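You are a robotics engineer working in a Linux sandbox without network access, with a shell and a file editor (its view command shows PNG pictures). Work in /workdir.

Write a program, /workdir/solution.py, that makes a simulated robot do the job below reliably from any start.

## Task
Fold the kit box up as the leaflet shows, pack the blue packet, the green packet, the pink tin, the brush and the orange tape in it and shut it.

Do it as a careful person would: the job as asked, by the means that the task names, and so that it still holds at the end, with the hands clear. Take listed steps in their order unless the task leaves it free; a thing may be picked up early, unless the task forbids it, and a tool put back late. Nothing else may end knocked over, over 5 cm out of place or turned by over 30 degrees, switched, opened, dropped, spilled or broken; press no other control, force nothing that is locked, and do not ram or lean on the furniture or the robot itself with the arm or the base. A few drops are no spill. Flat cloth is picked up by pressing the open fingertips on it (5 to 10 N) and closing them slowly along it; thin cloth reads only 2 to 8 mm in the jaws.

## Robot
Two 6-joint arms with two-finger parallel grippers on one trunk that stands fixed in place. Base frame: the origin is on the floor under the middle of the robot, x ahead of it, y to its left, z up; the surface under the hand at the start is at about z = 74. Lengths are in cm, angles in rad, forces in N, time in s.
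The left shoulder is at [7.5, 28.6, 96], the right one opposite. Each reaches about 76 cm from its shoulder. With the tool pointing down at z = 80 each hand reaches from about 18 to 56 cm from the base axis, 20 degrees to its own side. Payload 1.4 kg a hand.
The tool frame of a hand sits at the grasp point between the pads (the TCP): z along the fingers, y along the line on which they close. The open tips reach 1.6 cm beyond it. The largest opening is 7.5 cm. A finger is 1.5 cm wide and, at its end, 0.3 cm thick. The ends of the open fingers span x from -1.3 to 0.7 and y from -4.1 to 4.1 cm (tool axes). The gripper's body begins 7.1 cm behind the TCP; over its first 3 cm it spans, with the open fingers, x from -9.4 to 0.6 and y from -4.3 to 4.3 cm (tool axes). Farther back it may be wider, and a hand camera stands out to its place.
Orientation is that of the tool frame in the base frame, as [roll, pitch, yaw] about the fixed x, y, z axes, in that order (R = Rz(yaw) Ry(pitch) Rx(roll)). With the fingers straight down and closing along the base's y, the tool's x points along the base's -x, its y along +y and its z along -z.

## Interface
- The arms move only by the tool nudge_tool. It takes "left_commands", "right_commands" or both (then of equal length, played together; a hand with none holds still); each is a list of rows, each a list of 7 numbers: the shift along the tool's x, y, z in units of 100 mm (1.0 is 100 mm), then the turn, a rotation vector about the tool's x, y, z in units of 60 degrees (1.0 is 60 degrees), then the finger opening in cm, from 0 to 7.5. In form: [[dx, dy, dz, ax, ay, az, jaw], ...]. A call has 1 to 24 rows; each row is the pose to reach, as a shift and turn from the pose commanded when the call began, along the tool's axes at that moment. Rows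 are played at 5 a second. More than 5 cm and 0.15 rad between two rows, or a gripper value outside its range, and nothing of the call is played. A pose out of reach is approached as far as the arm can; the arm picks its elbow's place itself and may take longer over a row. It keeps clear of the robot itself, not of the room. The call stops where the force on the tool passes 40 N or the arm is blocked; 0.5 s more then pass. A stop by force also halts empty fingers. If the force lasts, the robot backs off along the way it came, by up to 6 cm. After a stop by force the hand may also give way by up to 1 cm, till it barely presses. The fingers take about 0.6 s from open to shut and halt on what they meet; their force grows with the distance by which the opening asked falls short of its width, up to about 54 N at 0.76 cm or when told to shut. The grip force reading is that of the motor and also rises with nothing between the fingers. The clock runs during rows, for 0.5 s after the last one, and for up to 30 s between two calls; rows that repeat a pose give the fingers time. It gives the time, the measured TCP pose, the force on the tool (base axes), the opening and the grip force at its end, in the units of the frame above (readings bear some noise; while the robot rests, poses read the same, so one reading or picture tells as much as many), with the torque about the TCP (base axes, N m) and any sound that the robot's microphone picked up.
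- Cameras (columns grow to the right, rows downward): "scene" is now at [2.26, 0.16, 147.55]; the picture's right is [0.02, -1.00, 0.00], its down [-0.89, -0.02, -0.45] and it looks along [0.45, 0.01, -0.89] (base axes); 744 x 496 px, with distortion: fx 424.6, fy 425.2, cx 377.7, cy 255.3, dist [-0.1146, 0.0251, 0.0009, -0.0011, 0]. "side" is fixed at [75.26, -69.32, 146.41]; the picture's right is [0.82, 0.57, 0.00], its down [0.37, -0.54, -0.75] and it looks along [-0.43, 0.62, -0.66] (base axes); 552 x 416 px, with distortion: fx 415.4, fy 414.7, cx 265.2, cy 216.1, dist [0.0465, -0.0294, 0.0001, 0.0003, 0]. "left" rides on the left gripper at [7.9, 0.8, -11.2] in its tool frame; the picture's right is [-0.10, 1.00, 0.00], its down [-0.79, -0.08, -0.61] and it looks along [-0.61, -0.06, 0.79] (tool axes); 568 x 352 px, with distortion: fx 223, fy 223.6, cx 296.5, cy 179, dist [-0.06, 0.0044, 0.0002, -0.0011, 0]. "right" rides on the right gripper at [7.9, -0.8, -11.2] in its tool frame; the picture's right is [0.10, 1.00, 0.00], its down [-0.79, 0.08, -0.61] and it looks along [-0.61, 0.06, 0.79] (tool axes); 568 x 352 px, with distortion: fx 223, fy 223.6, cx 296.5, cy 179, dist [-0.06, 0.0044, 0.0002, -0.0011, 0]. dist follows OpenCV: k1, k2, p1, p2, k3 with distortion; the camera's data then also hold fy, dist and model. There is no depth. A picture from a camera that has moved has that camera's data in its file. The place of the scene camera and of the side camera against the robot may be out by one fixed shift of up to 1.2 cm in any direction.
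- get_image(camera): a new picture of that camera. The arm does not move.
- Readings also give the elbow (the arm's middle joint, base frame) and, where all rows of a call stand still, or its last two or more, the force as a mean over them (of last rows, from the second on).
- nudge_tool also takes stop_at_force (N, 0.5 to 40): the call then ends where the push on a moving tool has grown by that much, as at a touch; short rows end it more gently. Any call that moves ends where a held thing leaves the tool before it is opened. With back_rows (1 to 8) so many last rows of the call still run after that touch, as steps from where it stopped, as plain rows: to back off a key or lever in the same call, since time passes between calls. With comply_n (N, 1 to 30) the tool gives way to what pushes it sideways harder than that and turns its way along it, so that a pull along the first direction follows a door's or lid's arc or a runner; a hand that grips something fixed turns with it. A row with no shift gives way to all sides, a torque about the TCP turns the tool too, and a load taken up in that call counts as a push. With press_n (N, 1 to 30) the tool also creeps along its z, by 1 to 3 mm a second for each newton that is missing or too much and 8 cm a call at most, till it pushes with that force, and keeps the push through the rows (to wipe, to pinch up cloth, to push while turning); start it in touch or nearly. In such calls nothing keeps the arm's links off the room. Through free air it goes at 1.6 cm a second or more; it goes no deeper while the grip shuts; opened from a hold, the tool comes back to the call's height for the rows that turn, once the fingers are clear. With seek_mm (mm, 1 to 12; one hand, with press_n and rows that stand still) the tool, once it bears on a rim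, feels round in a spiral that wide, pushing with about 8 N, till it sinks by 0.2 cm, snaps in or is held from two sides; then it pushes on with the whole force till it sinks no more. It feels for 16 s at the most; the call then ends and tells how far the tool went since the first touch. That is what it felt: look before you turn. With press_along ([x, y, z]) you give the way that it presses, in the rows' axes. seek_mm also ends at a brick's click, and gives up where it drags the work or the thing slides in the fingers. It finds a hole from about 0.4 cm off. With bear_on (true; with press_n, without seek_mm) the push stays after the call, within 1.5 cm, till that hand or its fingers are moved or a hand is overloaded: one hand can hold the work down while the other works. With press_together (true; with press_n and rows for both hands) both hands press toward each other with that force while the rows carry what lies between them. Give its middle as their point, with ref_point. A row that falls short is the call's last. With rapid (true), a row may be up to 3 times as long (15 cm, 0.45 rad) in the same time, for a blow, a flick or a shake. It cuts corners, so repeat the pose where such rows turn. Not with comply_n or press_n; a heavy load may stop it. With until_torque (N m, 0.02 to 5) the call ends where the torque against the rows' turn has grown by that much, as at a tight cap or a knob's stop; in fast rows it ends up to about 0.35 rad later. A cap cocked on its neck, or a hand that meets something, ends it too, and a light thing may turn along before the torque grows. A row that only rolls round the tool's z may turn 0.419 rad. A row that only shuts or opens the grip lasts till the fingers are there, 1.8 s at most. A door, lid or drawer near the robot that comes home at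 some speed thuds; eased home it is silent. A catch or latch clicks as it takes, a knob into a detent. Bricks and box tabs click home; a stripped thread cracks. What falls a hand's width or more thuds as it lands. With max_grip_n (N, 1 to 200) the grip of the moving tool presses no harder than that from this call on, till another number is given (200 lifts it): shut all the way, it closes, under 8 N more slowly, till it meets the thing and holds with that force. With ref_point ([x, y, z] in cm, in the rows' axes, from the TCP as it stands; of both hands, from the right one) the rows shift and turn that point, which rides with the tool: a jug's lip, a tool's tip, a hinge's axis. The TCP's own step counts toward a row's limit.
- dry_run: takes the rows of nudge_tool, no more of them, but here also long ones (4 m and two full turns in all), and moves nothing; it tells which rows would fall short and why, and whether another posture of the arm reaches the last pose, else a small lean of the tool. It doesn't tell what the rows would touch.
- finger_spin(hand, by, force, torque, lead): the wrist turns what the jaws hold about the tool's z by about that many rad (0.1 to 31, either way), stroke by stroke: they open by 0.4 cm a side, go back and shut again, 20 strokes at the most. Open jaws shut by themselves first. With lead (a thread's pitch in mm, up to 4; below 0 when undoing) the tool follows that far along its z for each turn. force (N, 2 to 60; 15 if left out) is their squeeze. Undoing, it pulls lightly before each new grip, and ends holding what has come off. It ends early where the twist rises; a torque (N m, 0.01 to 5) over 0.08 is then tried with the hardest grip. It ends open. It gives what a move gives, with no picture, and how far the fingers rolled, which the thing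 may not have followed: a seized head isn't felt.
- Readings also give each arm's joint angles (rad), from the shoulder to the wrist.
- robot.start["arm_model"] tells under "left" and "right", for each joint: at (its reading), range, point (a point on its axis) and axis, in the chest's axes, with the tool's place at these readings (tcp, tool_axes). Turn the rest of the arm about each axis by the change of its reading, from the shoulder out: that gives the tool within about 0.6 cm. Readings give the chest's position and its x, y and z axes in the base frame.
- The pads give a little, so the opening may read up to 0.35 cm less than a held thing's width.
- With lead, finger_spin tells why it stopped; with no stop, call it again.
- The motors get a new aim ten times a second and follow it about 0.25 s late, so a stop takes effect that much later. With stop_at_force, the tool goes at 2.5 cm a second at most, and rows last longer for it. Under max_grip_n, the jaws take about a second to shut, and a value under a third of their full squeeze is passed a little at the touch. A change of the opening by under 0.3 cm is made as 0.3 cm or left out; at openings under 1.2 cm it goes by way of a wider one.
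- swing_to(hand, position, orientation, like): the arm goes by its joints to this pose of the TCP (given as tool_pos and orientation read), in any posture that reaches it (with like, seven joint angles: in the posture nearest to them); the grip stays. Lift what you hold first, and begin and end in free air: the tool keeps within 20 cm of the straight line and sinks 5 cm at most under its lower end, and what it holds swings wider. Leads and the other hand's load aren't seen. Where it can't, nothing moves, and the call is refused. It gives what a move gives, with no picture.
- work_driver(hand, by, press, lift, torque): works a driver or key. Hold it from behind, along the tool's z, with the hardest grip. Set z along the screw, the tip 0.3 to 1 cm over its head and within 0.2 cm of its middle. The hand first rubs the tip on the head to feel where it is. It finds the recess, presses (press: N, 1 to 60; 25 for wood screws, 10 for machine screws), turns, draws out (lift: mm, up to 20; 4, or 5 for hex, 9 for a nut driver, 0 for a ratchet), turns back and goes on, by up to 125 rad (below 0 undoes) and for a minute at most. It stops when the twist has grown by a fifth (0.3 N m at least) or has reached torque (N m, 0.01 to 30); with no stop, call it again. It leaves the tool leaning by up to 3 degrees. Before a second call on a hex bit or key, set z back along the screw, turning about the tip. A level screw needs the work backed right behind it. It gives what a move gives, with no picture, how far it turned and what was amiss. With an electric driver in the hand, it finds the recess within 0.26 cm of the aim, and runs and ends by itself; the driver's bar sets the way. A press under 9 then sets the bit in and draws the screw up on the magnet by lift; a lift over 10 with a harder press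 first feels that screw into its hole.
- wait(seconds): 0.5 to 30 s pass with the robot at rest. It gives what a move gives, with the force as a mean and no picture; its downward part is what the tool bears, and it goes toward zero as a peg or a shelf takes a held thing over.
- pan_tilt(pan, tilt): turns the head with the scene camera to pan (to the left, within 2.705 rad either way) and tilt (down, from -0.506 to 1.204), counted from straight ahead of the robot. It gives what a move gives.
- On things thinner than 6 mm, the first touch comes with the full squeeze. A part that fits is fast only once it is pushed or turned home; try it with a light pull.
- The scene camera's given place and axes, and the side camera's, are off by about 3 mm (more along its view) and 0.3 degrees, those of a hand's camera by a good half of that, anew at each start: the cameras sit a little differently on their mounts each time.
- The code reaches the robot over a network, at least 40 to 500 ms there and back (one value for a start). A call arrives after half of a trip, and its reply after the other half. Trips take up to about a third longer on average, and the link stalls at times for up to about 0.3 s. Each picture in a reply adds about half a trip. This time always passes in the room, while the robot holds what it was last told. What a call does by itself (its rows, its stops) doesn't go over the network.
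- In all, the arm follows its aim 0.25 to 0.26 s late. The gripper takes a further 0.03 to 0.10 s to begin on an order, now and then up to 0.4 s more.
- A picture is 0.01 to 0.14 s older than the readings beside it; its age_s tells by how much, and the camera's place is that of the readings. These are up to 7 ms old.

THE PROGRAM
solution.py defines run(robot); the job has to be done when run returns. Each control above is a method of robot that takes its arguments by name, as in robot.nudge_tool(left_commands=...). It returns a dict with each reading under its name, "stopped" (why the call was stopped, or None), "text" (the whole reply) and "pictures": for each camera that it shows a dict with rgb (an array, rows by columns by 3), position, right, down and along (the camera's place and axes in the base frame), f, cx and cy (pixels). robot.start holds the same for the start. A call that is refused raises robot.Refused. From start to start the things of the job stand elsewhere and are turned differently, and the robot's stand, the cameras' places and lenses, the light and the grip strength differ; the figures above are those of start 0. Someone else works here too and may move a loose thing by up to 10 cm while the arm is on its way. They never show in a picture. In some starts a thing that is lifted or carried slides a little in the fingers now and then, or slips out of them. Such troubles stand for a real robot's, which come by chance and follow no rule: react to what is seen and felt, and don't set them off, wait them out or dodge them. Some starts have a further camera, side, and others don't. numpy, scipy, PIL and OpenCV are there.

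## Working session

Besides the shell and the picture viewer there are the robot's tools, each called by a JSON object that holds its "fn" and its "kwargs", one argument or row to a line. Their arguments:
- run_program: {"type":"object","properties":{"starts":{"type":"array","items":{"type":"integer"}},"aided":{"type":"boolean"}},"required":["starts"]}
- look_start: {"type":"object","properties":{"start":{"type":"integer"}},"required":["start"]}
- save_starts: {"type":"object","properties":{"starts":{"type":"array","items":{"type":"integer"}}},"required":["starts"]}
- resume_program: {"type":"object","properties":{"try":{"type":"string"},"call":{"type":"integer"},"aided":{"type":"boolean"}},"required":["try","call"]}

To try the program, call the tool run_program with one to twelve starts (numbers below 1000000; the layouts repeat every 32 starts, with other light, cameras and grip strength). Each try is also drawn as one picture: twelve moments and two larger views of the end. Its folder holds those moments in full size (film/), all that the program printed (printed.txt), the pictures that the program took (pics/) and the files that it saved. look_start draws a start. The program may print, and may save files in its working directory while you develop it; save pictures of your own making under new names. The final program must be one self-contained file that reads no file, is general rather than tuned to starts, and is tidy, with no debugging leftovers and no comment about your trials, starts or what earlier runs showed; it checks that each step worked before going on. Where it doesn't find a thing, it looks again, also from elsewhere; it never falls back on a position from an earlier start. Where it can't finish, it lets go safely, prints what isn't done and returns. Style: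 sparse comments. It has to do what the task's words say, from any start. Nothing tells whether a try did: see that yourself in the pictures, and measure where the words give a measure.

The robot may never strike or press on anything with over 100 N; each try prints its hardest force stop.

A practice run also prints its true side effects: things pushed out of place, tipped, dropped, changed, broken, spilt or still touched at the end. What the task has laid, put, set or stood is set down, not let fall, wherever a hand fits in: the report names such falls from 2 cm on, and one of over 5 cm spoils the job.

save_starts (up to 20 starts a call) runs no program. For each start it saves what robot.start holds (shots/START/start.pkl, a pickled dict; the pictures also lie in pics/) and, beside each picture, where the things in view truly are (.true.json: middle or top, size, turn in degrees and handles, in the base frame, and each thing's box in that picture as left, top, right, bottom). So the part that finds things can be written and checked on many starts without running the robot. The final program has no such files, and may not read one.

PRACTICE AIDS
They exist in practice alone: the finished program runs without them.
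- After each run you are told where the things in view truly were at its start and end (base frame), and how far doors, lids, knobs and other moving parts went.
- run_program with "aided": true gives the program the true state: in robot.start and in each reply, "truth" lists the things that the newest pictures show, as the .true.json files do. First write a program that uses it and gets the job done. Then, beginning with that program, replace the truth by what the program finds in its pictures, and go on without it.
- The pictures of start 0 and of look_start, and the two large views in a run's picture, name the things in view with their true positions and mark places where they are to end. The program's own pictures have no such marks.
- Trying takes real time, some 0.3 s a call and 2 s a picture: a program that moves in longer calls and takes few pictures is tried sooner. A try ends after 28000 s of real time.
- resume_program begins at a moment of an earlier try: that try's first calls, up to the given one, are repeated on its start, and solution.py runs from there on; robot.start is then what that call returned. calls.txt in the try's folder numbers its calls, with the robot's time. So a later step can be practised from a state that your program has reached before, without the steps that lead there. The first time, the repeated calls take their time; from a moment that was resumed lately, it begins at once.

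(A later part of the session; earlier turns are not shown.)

```bash
cd /workdir; cat src/e_rig.py src/f_eyes.py
```

```text
# ---------------------------------------------------------------- moving

def badness(margins):
    return np.exp(-margins.clip(-20)).sum(1) + 25 * (margins.min(1) < 0)


class Plan:
    """The alternative of a stroke that a hand is to play."""

    def __init__(self, arm, stroke, i, score, margin):
        self.arm, self.hand, self.stroke = arm, arm.name, stroke.only([i])
        self.keys, self.index, self.score, self.margin = stroke.keys(i), stroke.index[i], score, margin

    def balls(self):
        return self.stroke.balls(self.arm.side)[0]


class Rig:
    """Both arms: playing waypoints, choosing among strokes and travelling clear of things."""

    def __init__(self, robot):
        self.robot = robot
        self.arms = {hand: Arm(hand, robot.start) for hand in HANDS}
        self.room, self.box = Room(), None
        self.random = np.random.default_rng(0)
        self.heard, self.last, self.failures = '', None, []

    def note(self, reply):
        for arm in self.arms.values():
            arm.read(reply)
        self.heard += reply['text']
        return reply

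    def play(self, arm, aims, jaws, hold=1, **options):
        rows = []
        for aim, last, jaw in zip(aims, [arm.cmd] + aims, jaws):
            (p0, R0), (p1, R1) = arm.fk(last)[:2], arm.fk(aim)[:2]
            n = int(max(norm(p1 - p0) / 4.5, norm(logr(R0.T @ R1)) / .135)) + 1
            rows += [(last + (aim - last) * i / n, float(np.clip(jaw, 0, 7.5))) for i in range(1, n + 1)]
        rows += rows[-1:] * hold
        for i in range(0, len(rows), 24):
            (p0, R0), commands = arm.aim, []
            for arm.cmd, arm.jaw in rows[i:i + 24]:
                p, R = arm.aim = arm.fk(arm.cmd)[:2]
                commands.append([*(R0.T @ (p - p0) / 10), *(logr(R0.T @ R) / (60 * DEG)), arm.jaw])
            reply = self.note(self.robot.nudge_tool(**{arm.name + '_commands': commands}, **options))
            if reply['stopped'] or 'out of reach' in reply['text'] and not arm.lost:
                for each in self.arms.values():
                    each.lose_track()
                raise Trouble(f"the {arm.name} arm stopped: {reply['stopped'] or 'out of reach'}")

    def move(self, arm, keys, step=2., **options):
        """Go through waypoints in straight lines."""
        theta, (p0, R0), push0, jaw0 = arm.way, arm.planned(), arm.force, arm.jaw
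        track, jaws = [], []
        for p, R, jaw, force, moment in keys:
            push, turn = np.r_[force, moment], logr(R0.T @ R)
            n = int(max(norm(p - p0) / step, norm(turn) / min(.11, step * .06), norm(force - push0[:3]) / 4)) + 1
            for t in np.arange(1, n + 1) / n:
                Rt = R0 @ rotv(turn * t)
                theta = arm.ik(p0 + (p - p0) * t - Rt @ TIP, Rt, theta)[0]
                track.append((theta, push0 + (push - push0) * t))
                jaws.append(jaw0 + (jaw - jaw0) * t if jaw > 0 else 0.)
            p0, R0, push0, jaw0 = p, R, push, jaw
        self.play(arm, arm.commands(track), jaws, **options)

    def settle(self, arm, waypoint, bias, limit):
        """Go to a waypoint against an unknown load; gives how far beyond it the arm had to aim."""
        for again in range(4):
            self.move(arm, [key(waypoint[0] + bias, *waypoint[1:])], step=1.)
            better = np.clip(bias + waypoint[0] - arm.pose()[0], -limit, limit)
            if norm(better - bias) < .25:
                break
            bias = better
        return bias

    def grip(self, arm, jaw, force=200, hold=2):
        self.play(arm, [arm.cmd], [jaw], hold=hold, max_grip_n=force)
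        return arm.width

    def obstacles(self, skip=()):
        points = [self.box.world(self.box.raised(skip))] if self.box else []
        return np.vstack(points + [self.room.loose(skip)])

    def shunned(self, hand, stroke):
        """What it costs each alternative to resemble one that has failed."""
        return sum(4 * np.exp(-norm(stroke.tip[:, 0] - f.keys[0][0]) / 4 - norm(norm(stroke.R[:, 0] - f.keys[0][1])) / .4)
                   for f in self.failures if f.hand == hand)

    def choose(self, stroke, points=None, others=None, hands=HANDS, paired=False):
        """The best alternative of a stroke, by its margins to the arm's limits and to things."""
        best = None
        for hand in hands:
            arm, s = self.arms[hand], stroke
            tip, R, twist = strained(s.tip, s.R, s.force)
            q, spare = posture(arm.side, s.tip, s.R)[:2]
            jump = abs(np.diff(q, axis=1)).max((1, 2), initial=0)
            M = np.c_[np.minimum(spare, posture(arm.side, tip, R)[1]).min(1) - 1, (.22 - twist.max(1)) * 40, (1.3 - jump) * 6,
                      2 * floor_gap(s.tip, s.R, s.jaw).min(1), self.room.footing(s.tip, s.force)]
            cost = s.cost + self.shunned(hand, s)
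            rank = badness(M) + cost
            order = np.argsort(rank)
            for first in range(0, len(order), 250):
                keep = order[first:first + 250]
                if best and rank[keep[0]] > min(best.score, 30):
                    break
                part = s.only(keep)
                balls = part.balls(arm.side)
                planned = balls[:, :s.tip.shape[1]]
                margins = [M[keep], 2 * plate_gap(balls).min(1) - .4, self.room.gap(planned).min(1),
                           planned[..., -4:, 2].min((1, 2)) - TABLE - 5]
                if points is not None:
                    margins.append(2 * hand_gap(part.tip, part.R, part.jaw, points).min(1))
                if paired:
                    margins.append(np.min([arm_gap(balls[:, k], other) for k, other in enumerate(others[:s.tip.shape[1]])], 0) - 2.5)
                elif others is not None:
                    margins.append(arm_gap(balls, others).min(1) - 3)
                margins = np.column_stack(margins)
                score = badness(margins) + cost[keep]
                i = score.argmin()
                if best is None or score[i] < best.score:
                    best = Plan(arm, part, i, score[i], margins[i].min())
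                    best.margins = margins[i]
        return best

    def clearances(self, arm, q, jaw, points, carried):
        tip, R = tip_pose(arm.side, q)
        forearm = posture(arm.side, tip, R)[2]
        balls = covering(tip, R, jaw, forearm)
        low = np.minimum(floor_gap(tip, R, jaw), tip[..., 2] - abs(R[..., 2, 1]) * jaw / 2 - TABLE)
        gaps = [plate_gap(balls) + 1, self.room.gap(balls), arm_gap(balls, self.arms[OTHER[arm.name]].balls()) - 2,
                low - 1 - carried, hand_gap(tip - carried * EZ, R, jaw, points), hand_gap(tip, R, jaw, points),
                np.maximum(norm(forearm[..., :2] - vec(2, 0)) - 12, 10 - forearm[..., 0]).min(-1)]
        return np.stack(gaps, -1)

    def travel(self, arm, goal, carried=0., speed=.13):
        """Go by the joints to a waypoint, round whatever is in the way."""
        tip, R, jaw = goal[:3]
        start, end = arm.way, arm.ik(tip - R @ TIP, R, posture(arm.side, tip, R)[0])[0]
        wide, points = max(jaw, arm.width), self.obstacles()
        ends = self.clearances(arm, np.array([start, end]), wide, points, carried)

        def samples(route):
            legs = [np.linspace(a, b, int(abs(b - a).max() / speed) + 2)[1:] for a, b in zip(route, route[1:])]
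            return np.vstack(legs)

        def lifted(q, by):
            return q - by * vec(0, 1, 0, -.5, 0, 0)

        best = None
        for attempt in range(120):
            if attempt < 4:
                by = .12 * attempt
                route = [start, lifted(start, by), lifted(end, by), end] if by else [start, end]
            else:
                noise = self.random.normal(size=(2, 6)) * vec(.2, .2, .2, .3, .3, .3) * min(2., attempt / 30)
                share = self.random.uniform(0, .4, 2)
                vias = np.array([start + (end - start) * share[0], end + (start - end) * share[1]])
                route = [start, *np.clip(lifted(vias, self.random.uniform(0, .45)) + noise, LOW + .1, HIGH - .1), end]
            q = samples(route)
            need = np.minimum.reduce([np.full((len(q), 1), 2.) + 0 * ends[0]] +
                                     [e - .2 + 3 * abs(q - at).max(1)[:, None] for e, at in zip(ends, (start, end))])
            slack = (self.clearances(arm, q, wide, points, carried) - need).min()
            if best is None or slack > best[0]:
                best = slack, q
            if slack > 0:
                break
        if best[0] < -1.2:
            raise Trouble(f'no free way for the {arm.name} arm')
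        self.play(arm, arm.commands([(q, np.zeros(6)) for q in best[1]]), [jaw] * len(best[1]))

    def park(self, arm, others=None):
        """Draw an arm back, clear of where the other one is and is going."""
        turn, reach = grid((-10, 5, 20, 35, 50), (21, 26))
        out = along(np.cos(turn * DEG), EX) + along(arm.side * np.sin(turn * DEG), EY)
        stroke = Stroke([key(vec(6, 30 * arm.side, 97) + along(reach, out), frame(.2 * out - EZ, -out), arm.jaw)],
                        cost=abs(turn - 35) / 50 + reach / 100)
        there = self.arms[OTHER[arm.name]].balls()
        plan = self.choose(stroke, others=there if others is None else np.vstack([there, others]), hands=[arm.name])
        if norm(arm.planned()[0] - plan.keys[0][0]) > 1:
            self.travel(arm, plan.keys[0])

    def begin(self, plan):
        self.park(self.arms[OTHER[plan.hand]], plan.balls())
        self.last = plan
        self.travel(plan.arm, plan.keys[0])

    def withdraw(self, arm, jaw=None):
        """Let go, back away from the work and take up the thread after a stop."""
        for attempt in range(3):
            try:
                tip, R = arm.pose()
                jaw = min(7.5, 2 * arm.width + 2.5) if jaw is None else jaw
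                if tip[2] < TABLE + 20:
                    self.move(arm, [key(tip, R, arm.jaw)])
                    self.grip(arm, jaw)
                    back, up, inward = grid((0, 2, 4.5), (0, 3, 6), (0, 3, 6))
                    away = tip - along(back, R[:, 2])
                    end = away + along(up, EZ) + along(inward, unit((vec(6, 30 * arm.side, 0) - tip) * vec(1, 1, 0)))
                    stroke = Stroke([key(away, R, jaw), key(end, R, jaw)], cost=9 - back - .7 * up + .2 * inward)
                    self.move(arm, self.choose(stroke, hands=[arm.name]).keys)
                if arm.lost:
                    q, (p, R) = arm.q.copy(), arm.fk(arm.q)[:2]
                    self.note(self.robot.swing_to(hand=arm.name, position=list(p), like=list(np.insert(q, 2, 0)),
                                                  orientation=list(Rotation.from_matrix(R).as_euler('xyz'))))
                    arm.cmd, arm.aim, arm.goal, arm.lost = q, (p, R), None, False
                return
            except (Trouble, self.robot.Refused):
                continue


# ---------------------------------------------------------------- watching the box

MOUNT = np.r_[[.13] * 3, [.17 * DEG] * 3]
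UNKNOWN = np.r_[[DEG] * 6, [.6] * 3, [.3 * DEG] * 3, [2 * DEG] * 6, MOUNT, [2 * DEG] * 6, MOUNT]
UNSTEADY = np.r_[vec(.1, .1, .1, .3, .3, .3) * DEG, MOUNT / 6]
GROUPS = [['side+'], ['side-'], ['front', 'top', 'inner'], ['back', 'lid'], ['wing+'], ['wing-'], ['flap']] + [[n] for n in NAMES if 'ear' in n]
FIXED = .1                                               # the doubt, in degrees, about a crease that cannot move


class Eyes(Rig):
    """Keeps the box's pose and angles, and the errors of the cameras and joints, fitted to the pictures."""

    def __init__(self, robot):
        super().__init__(robot)
        self.tally = {camera: np.zeros((160, 160)) for camera in CAMERAS}
        self.error, self.spread = np.zeros(36), np.diag(UNKNOWN ** 2)
        self.doubt, self.pressed, self.tucked = dict.fromkeys(PANELS, FIXED), set(), False

    def view(self, camera, reply=None):
        picture = self.note(reply or self.robot.get_image(camera=camera))['pictures'][camera]
        return View(camera, picture, self.arms, self.tally[camera], self.error.reshape(3, 12)[CAMERAS.index(camera)])

    def expect(self, name, angle, doubt=15.):
        self.box.angle[name], self.doubt[name] = angle, doubt

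    def probes(self, view):
        """Points that should look like card (1) or not (-1), on the panels whose angles are sure."""
        sure = ~KIN[[self.doubt[name] > (3 if name in ('back', 'lid') else 8) for name in NAMES]].any(0)
        outline = Outline(view, self.box.pose, self.box.angles(), np.flatnonzero(sure[OWNER])[::2])
        point, normal, free = outline.point[0], outline.normal[0], outline.free[0]
        points = [point[~free][::2]] + [point[free] + k * normal[free] for k in (-.3, -1.2, .3, 1.2)]
        return np.vstack(points), np.repeat((.6, 1, 1, -1, -1), [len(p) for p in points])

    def locate(self, views, shift):
        """Search for the box's pose within about so many cm; gives how well the best one fits."""
        probes = [(view, self.box.local(points), signs) for view in views for points, signs in [self.probes(view)]]
        spread, old = shift * vec(1, 1, .04), self.box.pose

        def score(poses):
            return sum(view.likeness(placed(points, poses), 0) @ signs for view, points, signs in probes) - dot(*[(poses - old) / spread] * 2)

        crowd = old + spread * self.random.normal(size=(int(150 * shift), 3))
        self.box.pose, best = search(score, np.vstack([old, crowd]), spread * .8 / shift ** .5, self.random)
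        return best

    def align(self, view):
        """A first guess of the errors of a hand that is not calibrated yet."""
        (points, signs), own = self.probes(view), np.repeat(CAMERAS, 12) == view.camera
        root = np.linalg.cholesky(self.spread[own][:, own])

        def score(draws):
            twist = draws @ (view.twists @ root).T
            return view.likeness((points - view.C - twist[:, None, :3]) @ rotv(twist[:, 3:]) + view.C, 0) @ signs - dot(draws, draws) / 2

        return own * np.tile(root @ search(score, self.random.normal(size=(600, 12)), .5, self.random, 8)[0], 3)

    def scan(self, views, group):
        """Try other angles for a group of creases."""
        index, doubt = [NAMES.index(name) for name in group], np.array([self.doubt[name] for name in group])
        old, chosen = self.box.angles(), np.flatnonzero(KIN[index[0]][OWNER])[::2]
        low, high = -50 if 'ear' in group[0] else -10 if 'lid' in group else -3, 112

        def score(values):
            angles = np.repeat(old, len(values), 0)
            angles[:, index] = values
            far = dot(*[(values - old[0, index]) / np.maximum(doubt, 4)] * 2)
            return (sum(Outline(view, self.box.pose, angles, chosen).support(2 if view.arm else 1) for view in views)
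                    - 4 * np.log(1 + far / 2) - 99 * ((values < low) | (values > high)).any(1))

        if len(group) == 1:
            crowd, rounds = np.arange(low, high, 3.)[:, None], 1
        else:
            draws = self.random.normal(size=(300 if doubt.max() > 5 else 60, len(group)))
            draws[::2] *= 2.5
            crowd, rounds = np.clip(old[0, index] + np.maximum(doubt, 3) * draws, low, high), 3
        best = search(score, np.vstack([old[0, index], crowd]), 3., self.random, rounds)[0]
        for name, angle, was in zip(group, best, old[0, index]):
            self.expect(name, angle, np.clip(abs(angle - was), self.doubt[name], max(10, self.doubt[name])))

    def refine(self, views, angles, guess):
        """Fit everything to the edges; also gives the share of the box's contour that is seen where it should be."""
        n, noise = len(NAMES), np.zeros(12 * len(views))
        x, mean = np.r_[self.box.pose, guess, self.box.angles()[0], noise], np.r_[self.box.pose, self.error, angles, noise]
        known = np.diag(np.r_[.7, .7, .03, UNKNOWN, list(self.doubt.values()), np.tile(UNSTEADY, len(views))] ** -2.)
        known[3:39, 3:39] = np.linalg.inv(self.spread)
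        for reach in (5, 4, 3, 2):
            angles, rows = x[None, 39:39 + n], []
            R, t = (a[0] for a in stacked_frames(x[:3], angles))
            axes, creases = turned(R, [p.axis for p in PANELS.values()]), turned(R, [p.crease for p in PANELS.values()]) + t
            for k, view in enumerate(views):
                lasting, passing = 3 + 12 * CAMERAS.index(view.camera) + np.arange(12), 39 + n + 12 * k + np.arange(12)
                view.place(x[lasting] + x[passing])
                outline = Outline(view, x[:3], angles)
                (offset, clarity), point, normal = outline.offsets(reach + 2 * bool(view.arm)), outline.point[0], outline.normal[0]
                J, contour = np.zeros((len(point), len(x))), outline.free[0] & ~HINGED
                J[:, :3] = np.c_[normal[:, :2], cross(point - vec(*x[:2], 0), normal)[:, 2]]
                J[:, lasting] = J[:, passing] = -np.c_[normal, cross(point - view.C, normal)] @ view.twists
                J[:, 40:39 + n] = (dot(cross(axes, point[:, None] - creases), normal[:, None]) * KIN.T[OWNER])[:, 1:] * DEG
                sigma = np.hypot(outline.scale[0], np.where(contour, .06, .13))
                rows.append((J / sigma[:, None], offset / sigma, clarity, contour))
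            J, offset, clarity, contour = (np.concatenate(a) for a in zip(*rows))
            step = np.zeros(len(x))
            for width in np.maximum(reach / vec(1.5, 2.5, 3.5), 1.2):
                weight = .4 * np.clip(clarity, 0, 1.5) * (clarity > .15) / (1 + ((offset - J @ step) / width) ** 2) ** 2
                total = known + J.T @ (J * weight[:, None])
                step = np.linalg.solve(total, J.T @ (weight * offset) - known @ (x - mean))
            x = x + step
        seen = contour & (abs(clarity) > .3)
        return x, np.linalg.inv(total), ((clarity > .3) & (abs(offset - J @ step) < 2))[seen].sum() / (seen.sum() + 5)

    def fit(self, views, shift, learn=False):
        """Update the box, and if wanted the errors, from pictures; gives whether they agree with the result."""
        pose, angles, doubt, guess = self.box.pose, self.box.angles()[0], dict(self.doubt), self.error
        self.locate(views[:1] if learn else views, shift)
        for view in views[1:] if learn else ():
            guess = guess + self.align(view)
        for group in GROUPS:
            if self.doubt[group[0]] > FIXED:
                self.scan(views, group)
        x, spread, self.share = self.refine(views, angles, guess)
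        if self.share < .6:
            self.box.pose, self.box.angle, self.doubt = pose, dict(zip(NAMES, angles)), doubt
            return False
        self.box.pose = x[:3]
        for name, angle, variance in zip(NAMES, x[39:], np.diag(spread)[39:]):
            if doubt[name] > FIXED:
                self.expect(name, np.clip(angle, -55, 115), variance ** .5 + FIXED)
        if learn:
            self.error, self.spread = x[3:39], spread[3:39, 3:39]
            for arm, error in zip(self.arms.values(), self.error.reshape(3, 12)[1:, :6]):
                arm.way, arm.offset = arm.way + error - arm.offset, error
        return True

    def glance(self, hand=None, shift=1.5, learn=False):
        """Look with the head and a hand; gives whether the box was made out."""
        self.doubt = {name: np.hypot(doubt, 1.5 * (doubt > FIXED)) for name, doubt in self.doubt.items()}
        self.views = [self.view(camera) for camera in ('scene', hand) if camera]
        if not (self.fit(self.views, shift, learn) or self.fit(self.views, 7, learn)):
            return False
        self.room.items.update(self.room.spot(self.views[0], self.box))
        return True

    def look(self, hand=None, shift=1.5):
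        if not self.glance(hand, shift):
            raise Trouble('the box is not seen where it should be')

    def viewpoint(self, arm, target, tilt=.3, roll=0.):
        """Take a hand to about the target, its camera looking outward from there."""
        shoulder = vec(6, 30 * arm.side, target[2])
        out, (back, up, share) = unit(target - shoulder), grid((0, 3, 6, 10, 15), (0, 3, 7), (1, .5))
        R = rotv(cross(out, EZ) * tilt) @ spin(EZ, roll * share * arm.side) @ frame(-EZ, -out)
        stroke = Stroke([key(target - along(back, out) + along(up, EZ), R, 3.)], (back + up) / 4 - share)
        self.begin(self.choose(stroke, self.obstacles(), hands=[arm.name]))

    def stand_back(self):
        for arm in sorted(self.arms.values(), key=lambda arm: -arm.planned()[0][2]):
            self.park(arm)

    def review(self):
        """Look from wherever it takes to make out the box again."""
        self.stand_back()
        if self.glance(shift=6):
            return
        self.doubt = {name: 20. if doubt > FIXED else doubt for name, doubt in self.doubt.items()}
        for arm in self.arms.values():
            self.viewpoint(arm, vec(self.box.pose[0] - 6, self.box.pose[1] + 10 * arm.side, TABLE + 18))
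            if self.glance(arm.name, 4):
                return

    def find_blank(self):
        self.room.survey(self.view('scene', self.robot.start), self.random)
        self.stand_back()
        for pan, tilt in ((0, 1.07), (0, .9), (.3, 1.07), (-.3, 1.07)):
            self.robot.pan_tilt(pan=pan, tilt=tilt)
            view, guesses = self.view('scene'), []
            for x, y, yaw in zip(*grid([43], (-12, 12), (0, np.pi))):
                self.box = Box((x, y, yaw))
                guesses.append((self.locate([view], 9), tuple(self.box.pose)))
            self.box = Box(max(guesses)[1])
            if self.room.survey(view, self.random) and self.glance(learn=True):
                return
        raise Trouble('the blank and the leaflet are not found')

    def calibrate(self):
        """Both hands look at the flat blank from several sides, which shows the errors of their joints."""
        for arm in self.arms.values():
            good = 0
            for x, y, z, tilt, roll in ((-4, 16, 16, .2, 0), (-6, 13, 12, .3, 1.1), (6, 14, 14, .6, -.9), (-8, 18, 10, 0, -.5),
                                        (-10, -3, 12, .3, .6), (-2, 3, 11, .5, -.4), (-8, 8, 18, .1, .3), (0, 10, 15, .3, -.2)):
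                if good < 6:
                    self.viewpoint(arm, self.box.world(8 * EY) + vec(x, y * arm.side, z), tilt, roll)
                    good += self.glance(arm.name, learn=True)
            if good < 3:
                raise Trouble(f'the {arm.name} camera does not make out the blank')
        self.doubt = dict.fromkeys(PANELS, 1.)
```

```bash
cd /workdir; cat src/g_strokes.py
```

```text
# ---------------------------------------------------------------- strokes, in the box frame

CREASE = 35.                                             # N cm that a long crease resists with
SPAN = {'side': 7., 'wing': 3.5, 'flap': 5., 'inne': 2.4}


def free_edge(box, name):
    """The middle of a panel's free edge, and the panel's slope against the table in degrees."""
    panel, (R, t) = PANELS[name], panel_frames(box.angle)[name]
    out = R @ panel.out
    return R @ (panel.crease + panel.length * panel.out) + t, np.arctan2(out[2], out @ panel.out) / DEG


def rolled(panel, roll, rock, flip):
    """The tool with its pads along a crease: rolled about it from upright, and rocked in the pads' plane."""
    return spin(panel.axis, roll * DEG) @ spin(panel.out, rock * DEG) @ frame(-EZ, along(flip, panel.axis))


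def stations(name, coarse):
    span = SPAN[name[:4]]
    return np.linspace(-span, span, 3 if coarse else 5), (1, -1), np.arange(-36, 37, 12 if coarse else 6)


def pinch_stroke(box, name, coarse=False, held=None):
    """One fingertip presses down beside the crease, the other takes the panel's edge up as the hand rolls."""
    panel, (edge, slope) = PANELS[name], free_edge(box, name)
    t, flip, rock = grid(*stations(name, coarse))
    jaw = min(7.5, (edge - panel.crease) @ panel.out + 2.4)
    held = held or jaw - 1
    foot = vec(*edge[:2], CARD) + along(t, panel.axis) + (.45 - jaw) * panel.out

    def at(roll, opening, press, moment, lift=0.):
        R = rolled(panel, roll, rock, flip)
        corner = turned(R, along(.65 * np.clip(-8 * R[:, 2, 0], -1, 1), EX) + along(flip * (opening / 2 + .2), EY))
        return key(foot - corner + lift * EZ, R, opening, -press * EZ, moment * panel.axis - cross(corner, press * EZ))

    press = 21 if slope < 6 else 17
    keys = [at(-3.5, jaw, 0, 0, 6), at(-3.5, jaw, 0, 0, 1), at(-3.5, jaw, 0, 0), at(-3.5, jaw, press, -.3 * press * jaw),
            at(0, held, press, 5), at(12, held, press, CREASE), at(22, held, 17, CREASE + 5), at(32, held - .2, 13, CREASE + 5)]
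    return Stroke(keys, cost=abs(t) / 100 + abs(rock) / 40)


def capture_keys(box, name, t, flip, rock, lean):
    """Waypoints that bring a raised panel between the pads; and how deep it then lies."""
    panel, (edge, slope) = PANELS[name], free_edge(box, name)
    R, tilt = rolled(panel, -lean, rock, flip), spin(panel.axis, -lean * DEG)
    corner = .65 * abs(np.sin(rock * DEG))
    depth = np.minimum(3., (edge[2] - .3 * np.sin(lean * DEG)) / np.cos(lean * DEG) - corner)
    skew_angle = np.clip(90 - lean - slope, -20, 65)
    jaw = np.minimum(7.5, (depth + corner) * np.tan(abs(skew_angle) * DEG) + 2.4)
    outer = edge + along(t, panel.axis) - along(depth, tilt @ EZ)
    touch = along(-3. * (depth < 2.9), EZ)

    def at(opening, gap, force=0 * EZ, lift=0.):
        return key(outer + gap * panel.out - along(opening / 2, tilt @ panel.out) + along(lift, EZ), R, opening, force)

    return [at(jaw, 1.1, lift=depth + 2.5), at(jaw, 1.1, touch), at(jaw, -.2, touch), at(jaw - 1.8, -.2, touch)], depth, skew_angle


def capture_cost(depth, skew_angle, rock):
    return np.exp((skew_angle - 46) / 6) + np.exp((1.1 - depth) * 2.5) + abs(rock) / 60


def roll_stroke(box, name, coarse=False):
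    """Take a panel by its faces and roll it far over, so that it springs back to about upright."""
    panel, slope = PANELS[name], free_edge(box, name)[1]
    leans = np.minimum(coarse[:1] if coarse else (0, 8, 16, 24, 32, 40), max(0., 88 - slope))
    t, flip, rock, lean, top = grid(*stations(name, coarse), leans, (28,) if name == 'flap' else coarse[1:] if coarse else (30, 40, 48, 55, 61))
    keys, depth, skew_angle = capture_keys(box, name, t, flip, rock, lean)

    def at(roll, lift, load=1., jaw=0., back=0.):
        out = spin(panel.axis, roll * DEG) @ EZ
        offset = along(panel.length - depth + back, out) + lift * EZ
        force = -3 * load * EZ
        return key(panel.crease + along(t, panel.axis) + offset, rolled(panel, roll, rock, flip), jaw, force,
                   load * CREASE * panel.axis - cross(offset, force))

    keys += [at(-lean, .6, .8), at(top / 3 - lean / 2, .6), at(top * .7, .4), at(top, 0), at(top / 2, .2, .5),
             at(0 * top, .2, 0), at(0 * top, .2, 0, 3.), at(0 * top, 0, 0, 3., depth + 1.5)]
    risk = capture_cost(depth, skew_angle, rock)
    return Stroke(keys, risk + (top.max() - top) / 4, risk=risk, top=top + 90)


def flatten_stroke(box, name, coarse=False):
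    """The back of the shut fingers bears on an upright panel's edge and lays it flat onto its parent."""
    panel, start = PANELS[name], box.angle[name]
    t, flip, rock = grid(*stations(name, coarse))

    def at(angle, down, inward, gap=0., lift=0.):
        Q = rotv(panel.axis * angle * DEG)
        if angle < 110:
            tip = Q @ (panel.length * panel.out - CARD / 2 * EZ) + .6 * panel.out - .9 * EZ
        else:
            tip = Q @ ((panel.length - .9) * panel.out - CARD / 2 * EZ) + .3 * panel.out
        tip = panel.crease + tip + along(t, panel.axis) + along(lift + .5 * abs(np.sin(rock * DEG)), EZ) + gap * panel.out
        return key(tip, rolled(panel, 0, rock, flip), 0., -down * EZ - inward * panel.out)

    most = 20 if 'side' in name else 13
    keys = [at(start, 0, 0, 1, 5), at(start, 0, 0, 1), at(start, 0, 0), at(95, .3, 1.2), at(115, 1.2, 2.5), at(135, 4, 3.5),
            at(147, .65 * most, 4), at(160, most, 3), at(175, most, 2), at(150, 5, 1.5), at(115, 1, 1), at(88, 0, 0), at(88, 0, 0, .5, 5)]
    return Stroke(keys[::2] if coarse else keys, cost=abs(t) / 100 + abs(rock) / 30)


def folding_strokes(box, name):
    """Coarse versions of what it takes to stand a panel up."""
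    def at(angle):
        later = Box(box.pose)
        later.angle = {**box.angle, name: max(angle, box.angle[name])}
        return later
    first = [pinch_stroke(box, name, True), roll_stroke(at(24), name, (20, 30))] if box.angle[name] < 45 else []
    return first + [roll_stroke(at(60), name, (8, 58))]


def ear_stroke(box, name, coarse=False):
    """Take an ear of an upright side from above and turn it in."""
    panel, start = PANELS[name], box.angle[name]
    outward = np.sign(panel.crease[0]) * EX
    reach, flip, rock, end = grid((3.9, 4.5), (1, -1), (-14, -7, 0, 7, 14), [162 if start > -10 else 100] if coarse else (65, 100, 130, 150, 162, 170))

    def at(angle, side=88., jaw=0., lift=0.):
        R, t = panel_frames({**box.angle, panel.parent: side})[panel.parent]
        Q = R @ spin(panel.axis, (angle + 0 * reach) * DEG)
        tip = R @ panel.crease + t + turned(Q, along(reach, panel.out)) + (lift + .5) * EZ
        return key(tip, Q @ spin(EZ, rock * DEG) @ frame(-outward, along(flip, panel.out)), jaw)

    side = (box.angle[panel.parent] + 88) / 2
    keys = [at(start, side, 4., 5.), at(start, side, 4.)] + [at(start + (end - start) * k / 4) for k in range(5)]
    rest = np.maximum(sprung(end), start)
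    keys += [at((end + rest) / 2), at(rest, 94), at(rest, 92, 2.5), at(rest, 92, 2.5, 5.)]
    return Stroke(keys, abs(rock) / 30 + (170 - end) / 8 + 4.5 - reach, panel.out[1], top=end)


def hold_stroke(box, press, near):
    """Press the shut fingers on a panel that lies flat."""
    frames = panel_frames(box.angle)
    spots = [(u, v, CARD) for name, vs in (('front', [-12]), ('base', [-5, 0, 3, 5.5]), ('back', [11.7]), ('lid', [17, 22]))
             for v in vs for u in (-5, 0, 5) if frames[name][0][2, 2] > .995]
    spots, R = np.array(spots), leanings(30, 15, 12)
    i, j = (a.astype(int) for a in grid(range(len(spots)), range(len(R))))
    tip, R = spots[i], R[j]
    keys = [key(tip + 7 * EZ, R), key(tip + EZ, R), key(tip, R, 0, -press * EZ)]
    return Stroke(keys, cost=norm(tip - near) / 10 + 4 * (1 + R[:, 2, 2]) + (abs(tip[:, 1]) > 9) * press / 8)


def wall_point(front, slope, reach):
    """A point on the inner wall's outer face, given the front wall's and the inner wall's slopes."""
    def direction(angle):
        return vec(0, -np.cos(angle * DEG), np.sin(angle * DEG))
    return (PANELS['front'].crease + 5.05 * direction(front) + .7 * direction((front + slope) / 2) + reach * direction(slope)
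            + CARD / 2 * direction(slope - 90))


def raise_stroke(box, coarse=False):
    """Take the inner wall by its faces and stand the front wall up with it."""
    panel = PANELS['inner']
    t, flip, rock, lean = grid(*stations('inner', coarse), (35,) if coarse else (10, 20, 30, 38, 45))
    keys, depth, skew_angle = capture_keys(box, 'inner', t, flip, rock, lean)

    def at(front, slope, force, jaw=0., back=0.):
        slope = slope + 0 * t
        tip = np.array([wall_point(f, s, panel.length - d + b) for f, s, d, b in np.broadcast(front, slope, depth, back)])
        return key(tip + along(t, panel.axis), rolled(panel, slope - 90, rock, flip), jaw, force, .5 * CREASE * panel.axis * (jaw == 0))

    first = np.maximum(box.angle['front'], (90 - lean) / 2.2)
    keys += [at(first, 90 - lean, -1.5 * EZ), at(62, 92, vec(0, 1.5, -1.5)), at(92, 125, vec(0, 3.5, -2)),
             at(55, 78, 0 * EZ), at(55, 78, 0 * EZ, 3.), at(55, 78, 0 * EZ, 3., depth + 1.5)]
    risk = capture_cost(depth, skew_angle, rock)
    return Stroke(keys, risk, -1, risk=risk)


def tuck_stroke(box, coarse=False):
    """One fingertip rolls the inner wall over the ears while the other backs the front wall; then both squeeze."""
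    panel, front, slope = PANELS['inner'], box.angle['front'], free_edge(box, 'inner')[1]
    t, flip, rock = grid((-1.5, 0, 1.5), (1, -1), np.arange(-24, 25, 12 if coarse else 6))

    def at(front, slope, lean, inward=0., down=0., gap=0., lift=0.):
        tip = wall_point(front, slope, 4.1)
        normal = vec(0, np.sin(slope * DEG), np.cos(slope * DEG))
        closing = vec(0, np.cos(lean * DEG), np.sin(lean * DEG))
        jaw = 5.2 if slope < 170 else (tip[1] + 9.3 + 3 * np.cos(front * DEG)) / closing[1]
        middle = tip - gap * normal - (jaw / 2 + .15 * (slope < 200)) * closing + lift * EZ
        force = vec(0, inward, -down)
        return key(middle + along(t, panel.axis), rolled(panel, -lean, rock, flip), jaw, force, cross(tip - middle, force))

    keys = [at(front, slope, 28, gap=2, lift=5), at(front, slope, 28, gap=2), at(front, slope, 28)]
    keys += [at(front + (84 - front) * k, slope + (max(150, slope) - slope) * k, 28 - 6 * k, 2.5 * k ** .5, 4 * k ** 3) for k in (.25, .5, .75, 1)]
    keys += [at(*row) for row in ((86, 175, 18, 0, 7), (87, 195, 16, -1, 9), (88, 215, 12, 0, 9), (89, 235, 7, 1, 7), (90, 252, 3, 1, 4))]
    end = key(vec(0, -8.8, 1.4) + along(t, panel.axis), rolled(panel, 0 * t, rock, flip), 0.)
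    keys += [end, key(end[0] + 7 * EZ, end[1], 2.6)]
    return Stroke(keys, abs(t) / 5 + abs(rock) / 20, -1)


def handle_keys(box, name, coarse=False):
    """Alternatives for taking an upright wall from above."""
    panel = PANELS[name]
    t, flip, rock = grid(np.linspace(-5, 5, 3), (1, -1), np.arange(-30, 31, 15))
    slope = 90. if name == 'front' else (box.angle[name] + 88) / 2
    out = spin(panel.axis, slope * DEG) @ panel.out
    return panel.crease + along(t, panel.axis) + 2.8 * out - (name == 'front') * .35 * panel.out, rolled(panel, slope - 90, rock, flip), rock


def heading(slope):
    return along(np.cos(slope * DEG), EY) + along(np.sin(slope * DEG), EZ)


def lid_point(back, slope, reach, inward=0., across=0.):
    """A point so far along the lid from its hinge and so far from its middle plane."""
    return (PANELS['back'].crease + 5.05 * heading(back) + along(reach, heading(slope)) + along(inward, heading(slope + 90))
            + along(across, EX))


def lid_end(box):
    return lid_point(box.angle['back'], box.angle['back'] + box.angle['lid'], 17.35)


def scoop(lean, turn=0.):
    """The tool leans back from the lid, with the fingers' straight edge toward it."""
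    return spin(EX, -lean * DEG) @ spin(EZ, turn * DEG) @ frame(-EZ, -EY)


def lift_stroke(box):
    """Take a wing lightly, so that it can turn between the pads, and lift the lid with it."""
    side, reach, first, last, top = grid((1, -1), (7.5, 9.5), (-15, 0), (0, 10, 20, 30), (66, 76, 86))
    back, slope = box.angle['back'], box.angle['back'] + box.angle['lid']
    tilt = side * (np.where(side > 0, box.angle['wing+'], box.angle['wing-']) - 90)

    def at(share, load=0., jaw=0., away=0.):
        angle = slope + (top - slope) * share
        R = spin(EX, (first + (last - first) * share) * DEG) @ frame(-EZ, EY)
        tip = lid_point(back + .9 * (angle - slope), angle, reach, 2.2, 9.7 * side - 2.2 * np.sin(tilt * DEG))
        return key(tip - away * R[:, :, 2], R, jaw, load * (lid_point(0, angle, .8, 1) - lid_point(0, angle, 0)))

    keys = [at(0, 0, 3., 5), at(0, 0, 3.), at(0)] + [at(k, 2 + 1.5 * k) for k in (.2, .4, .6, .8, 1)]
    keys += [at(.7, 1), at(.4), at(.4, 0, 3.), at(.4, 0, 3., 6)]
    return Stroke(keys, (86 - top) / 8 + np.exp((top - last - 62) / 4) + abs(first) / 30, 1, top=top)


def push_stroke(box):
    """The shut fingers reach under the lid's end and push it over, till it is two thirds shut."""
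    t, first_lean, last_turn, last_lean = grid((-5, 0, 5), (25, 32, 40), (-80, -55, -30, 0, 30, 55, 80), (15, 25, 35))
    first = vec(box.angle['back'], box.angle['lid'])
    upright = vec(118, 0) + max(29, first[1]) * vec(-1, 1)
    depth = np.clip((lid_end(box)[2] - 1.8) / np.cos(first_lean * DEG), 1.5, 3.5)

    def at(back, lid, push=0., down=0., gap=0., lift=0.):
        slope = back + lid
        share = np.clip((slope - 45) / 100, 0, 1)
        lean = first_lean + (last_lean - first_lean) * share
        deep = depth + (5.5 - depth) * min(1., 1.5 * share) + max(0., slope - 118) / 10
        R = scoop(lean, last_turn * share)
        under = lid_point(back, slope, 17.35, -.15, t) + along(deep, R[:, :, 2])
        corner = np.where((slope < 90 - lean)[:, None], under, lid_point(back, slope, 17.35 - deep, -.15, t))
        tip = corner - along(.65 * np.clip(4 * R[:, :, 0] @ heading(slope + 90), -1, 1), R[:, :, 0])
        inward = -heading(slope) * np.clip((115 - slope) / 30, 0, 3) * (push > 0)
        return key(tip + gap * EY + lift * EZ, R, 0., push * heading(slope + 90) + inward - down * EZ)

    keys = [at(*first, gap=5, lift=6), at(*first, gap=5), at(*first, .1)]
    keys += [at(*(first + (upright - first) * k), 1.5 + k) for k in (.2, .4, .6, .8, 1)] + [at(*upright, 2.4)]
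    keys += [at(89, 46, 2.5, .5), at(89, 58, 2.5, 1), at(89, 58, gap=5, lift=4)]
    return Stroke(keys, abs(t) / 20 + abs(last_turn) / 120 + (40 - first_lean) / 15 + (35 - last_lean) / 60, 1)


def clasp_stroke(box):
    """In step with the push: hold the front wall, then lean out of the flap's way, still backing the wall, and leave."""
    t, flip, rock = grid((-5, 0, 5), (1, -1), np.arange(-20, 21, 10))
    R = rolled(PANELS['front'], 0 * t, rock, flip)
    tip = vec(0, -8.8, 2.8) + along(t, EX)
    keys = [key(tip + 6 * EZ, R, 3.), key(tip, R, 3.), key(tip, R)] + [key(tip, R, 0, -12 * EZ, -50 * EX)] * 5
    lean = spin(EX, 30 * DEG)
    tip, R = vec(0, -9.1, 3.3) + along(t, EX) + 1.05 * lean @ EY, lean @ R
    keys += [key(tip, R, 2.1)] * 2 + [key(tip + 4 * lean @ EZ - EY, R, 2.1), key(tip + 5 * EZ - 7 * EY, R, 2.1)]
    return Stroke(keys, abs(t) / 15 + abs(rock) / 20, -1)


def cap_stroke(start, flap):
    """The open fingers straddle the lid's end: one bends the flap in behind the front wall, the other presses the lid home."""
    t, flip, rock, jaw = grid((-5, 0, 5), (1, -1), np.arange(-24, 25, 8), (4.4, 5.))
    rest, reach, taken = min(flap, 90.), 3.15, max(64., start + 2)

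    def astride(touch, end, lean, force, lift):
        middle = touch + along(end * jaw / 2, heading(lean)) + along(.65 * abs(np.sin(rock * DEG)) + lift, EZ)
        return key(middle + along(t, EX), rolled(PANELS['front'], -lean, rock, flip), jaw, force, cross(touch - middle, force))

    def bending(lid, flap, down=2., lift=0.):
        slope, normal = 88 + lid, heading(178 + lid + flap)
        lean = np.arcsin(reach * np.sin(flap * DEG) / jaw) / DEG + slope - 180
        touch = lid_point(88, slope, 17.35) + reach * heading(slope + flap) - CARD / 2 * normal
        return astride(touch, 1, lean, (flap - rest) * .45 / reach * normal - down * EZ, lift)

    def pressing(lid, lean, down, lift=0.):
        return astride(lid_point(88, 88 + lid, 14, -CARD / 2), -1, lean + 0 * t, -down * EZ, lift)

    keys = [bending(start, rest, 0, 5), bending(start, rest, 0, 2), bending(taken, rest)]
    keys += [bending(taken + (70 - taken) * k, rest + (108 - rest) * k, 1.) for k in (1 / 3, 2 / 3, 1)] + [bending(76, 106), bending(81, 101)]
    keys += [pressing(86, 12, 6), pressing(92, -5, 16), pressing(92, -5, 0), pressing(92, -5, 0, 7)]
    return Stroke(keys, abs(t) / 15 + abs(rock) / 20, -1)


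def prop_stroke():
    """The shut fingers stand on the table against the back wall."""
    t, flip, rock, lean = grid((-4, 0, 4), (1, -1), np.arange(-24, 25, 8), (12, 19))
    R = rolled(PANELS['front'], lean, rock, flip)
    tip = along(t, EX) + 9.7 * EY + along(.65 * abs(np.sin(rock * DEG)), EZ)
    keys = [key(tip + vec(0, 4, 9), R), key(tip + vec(0, 2.5, 1), R), key(tip + .7 * EZ, R), key(tip, R, 0, -18 * EZ)]
    return Stroke(keys + [key(tip, R), key(tip + vec(0, 3, 8), R)], abs(t) / 15 + abs(rock) / 20, 1)
```

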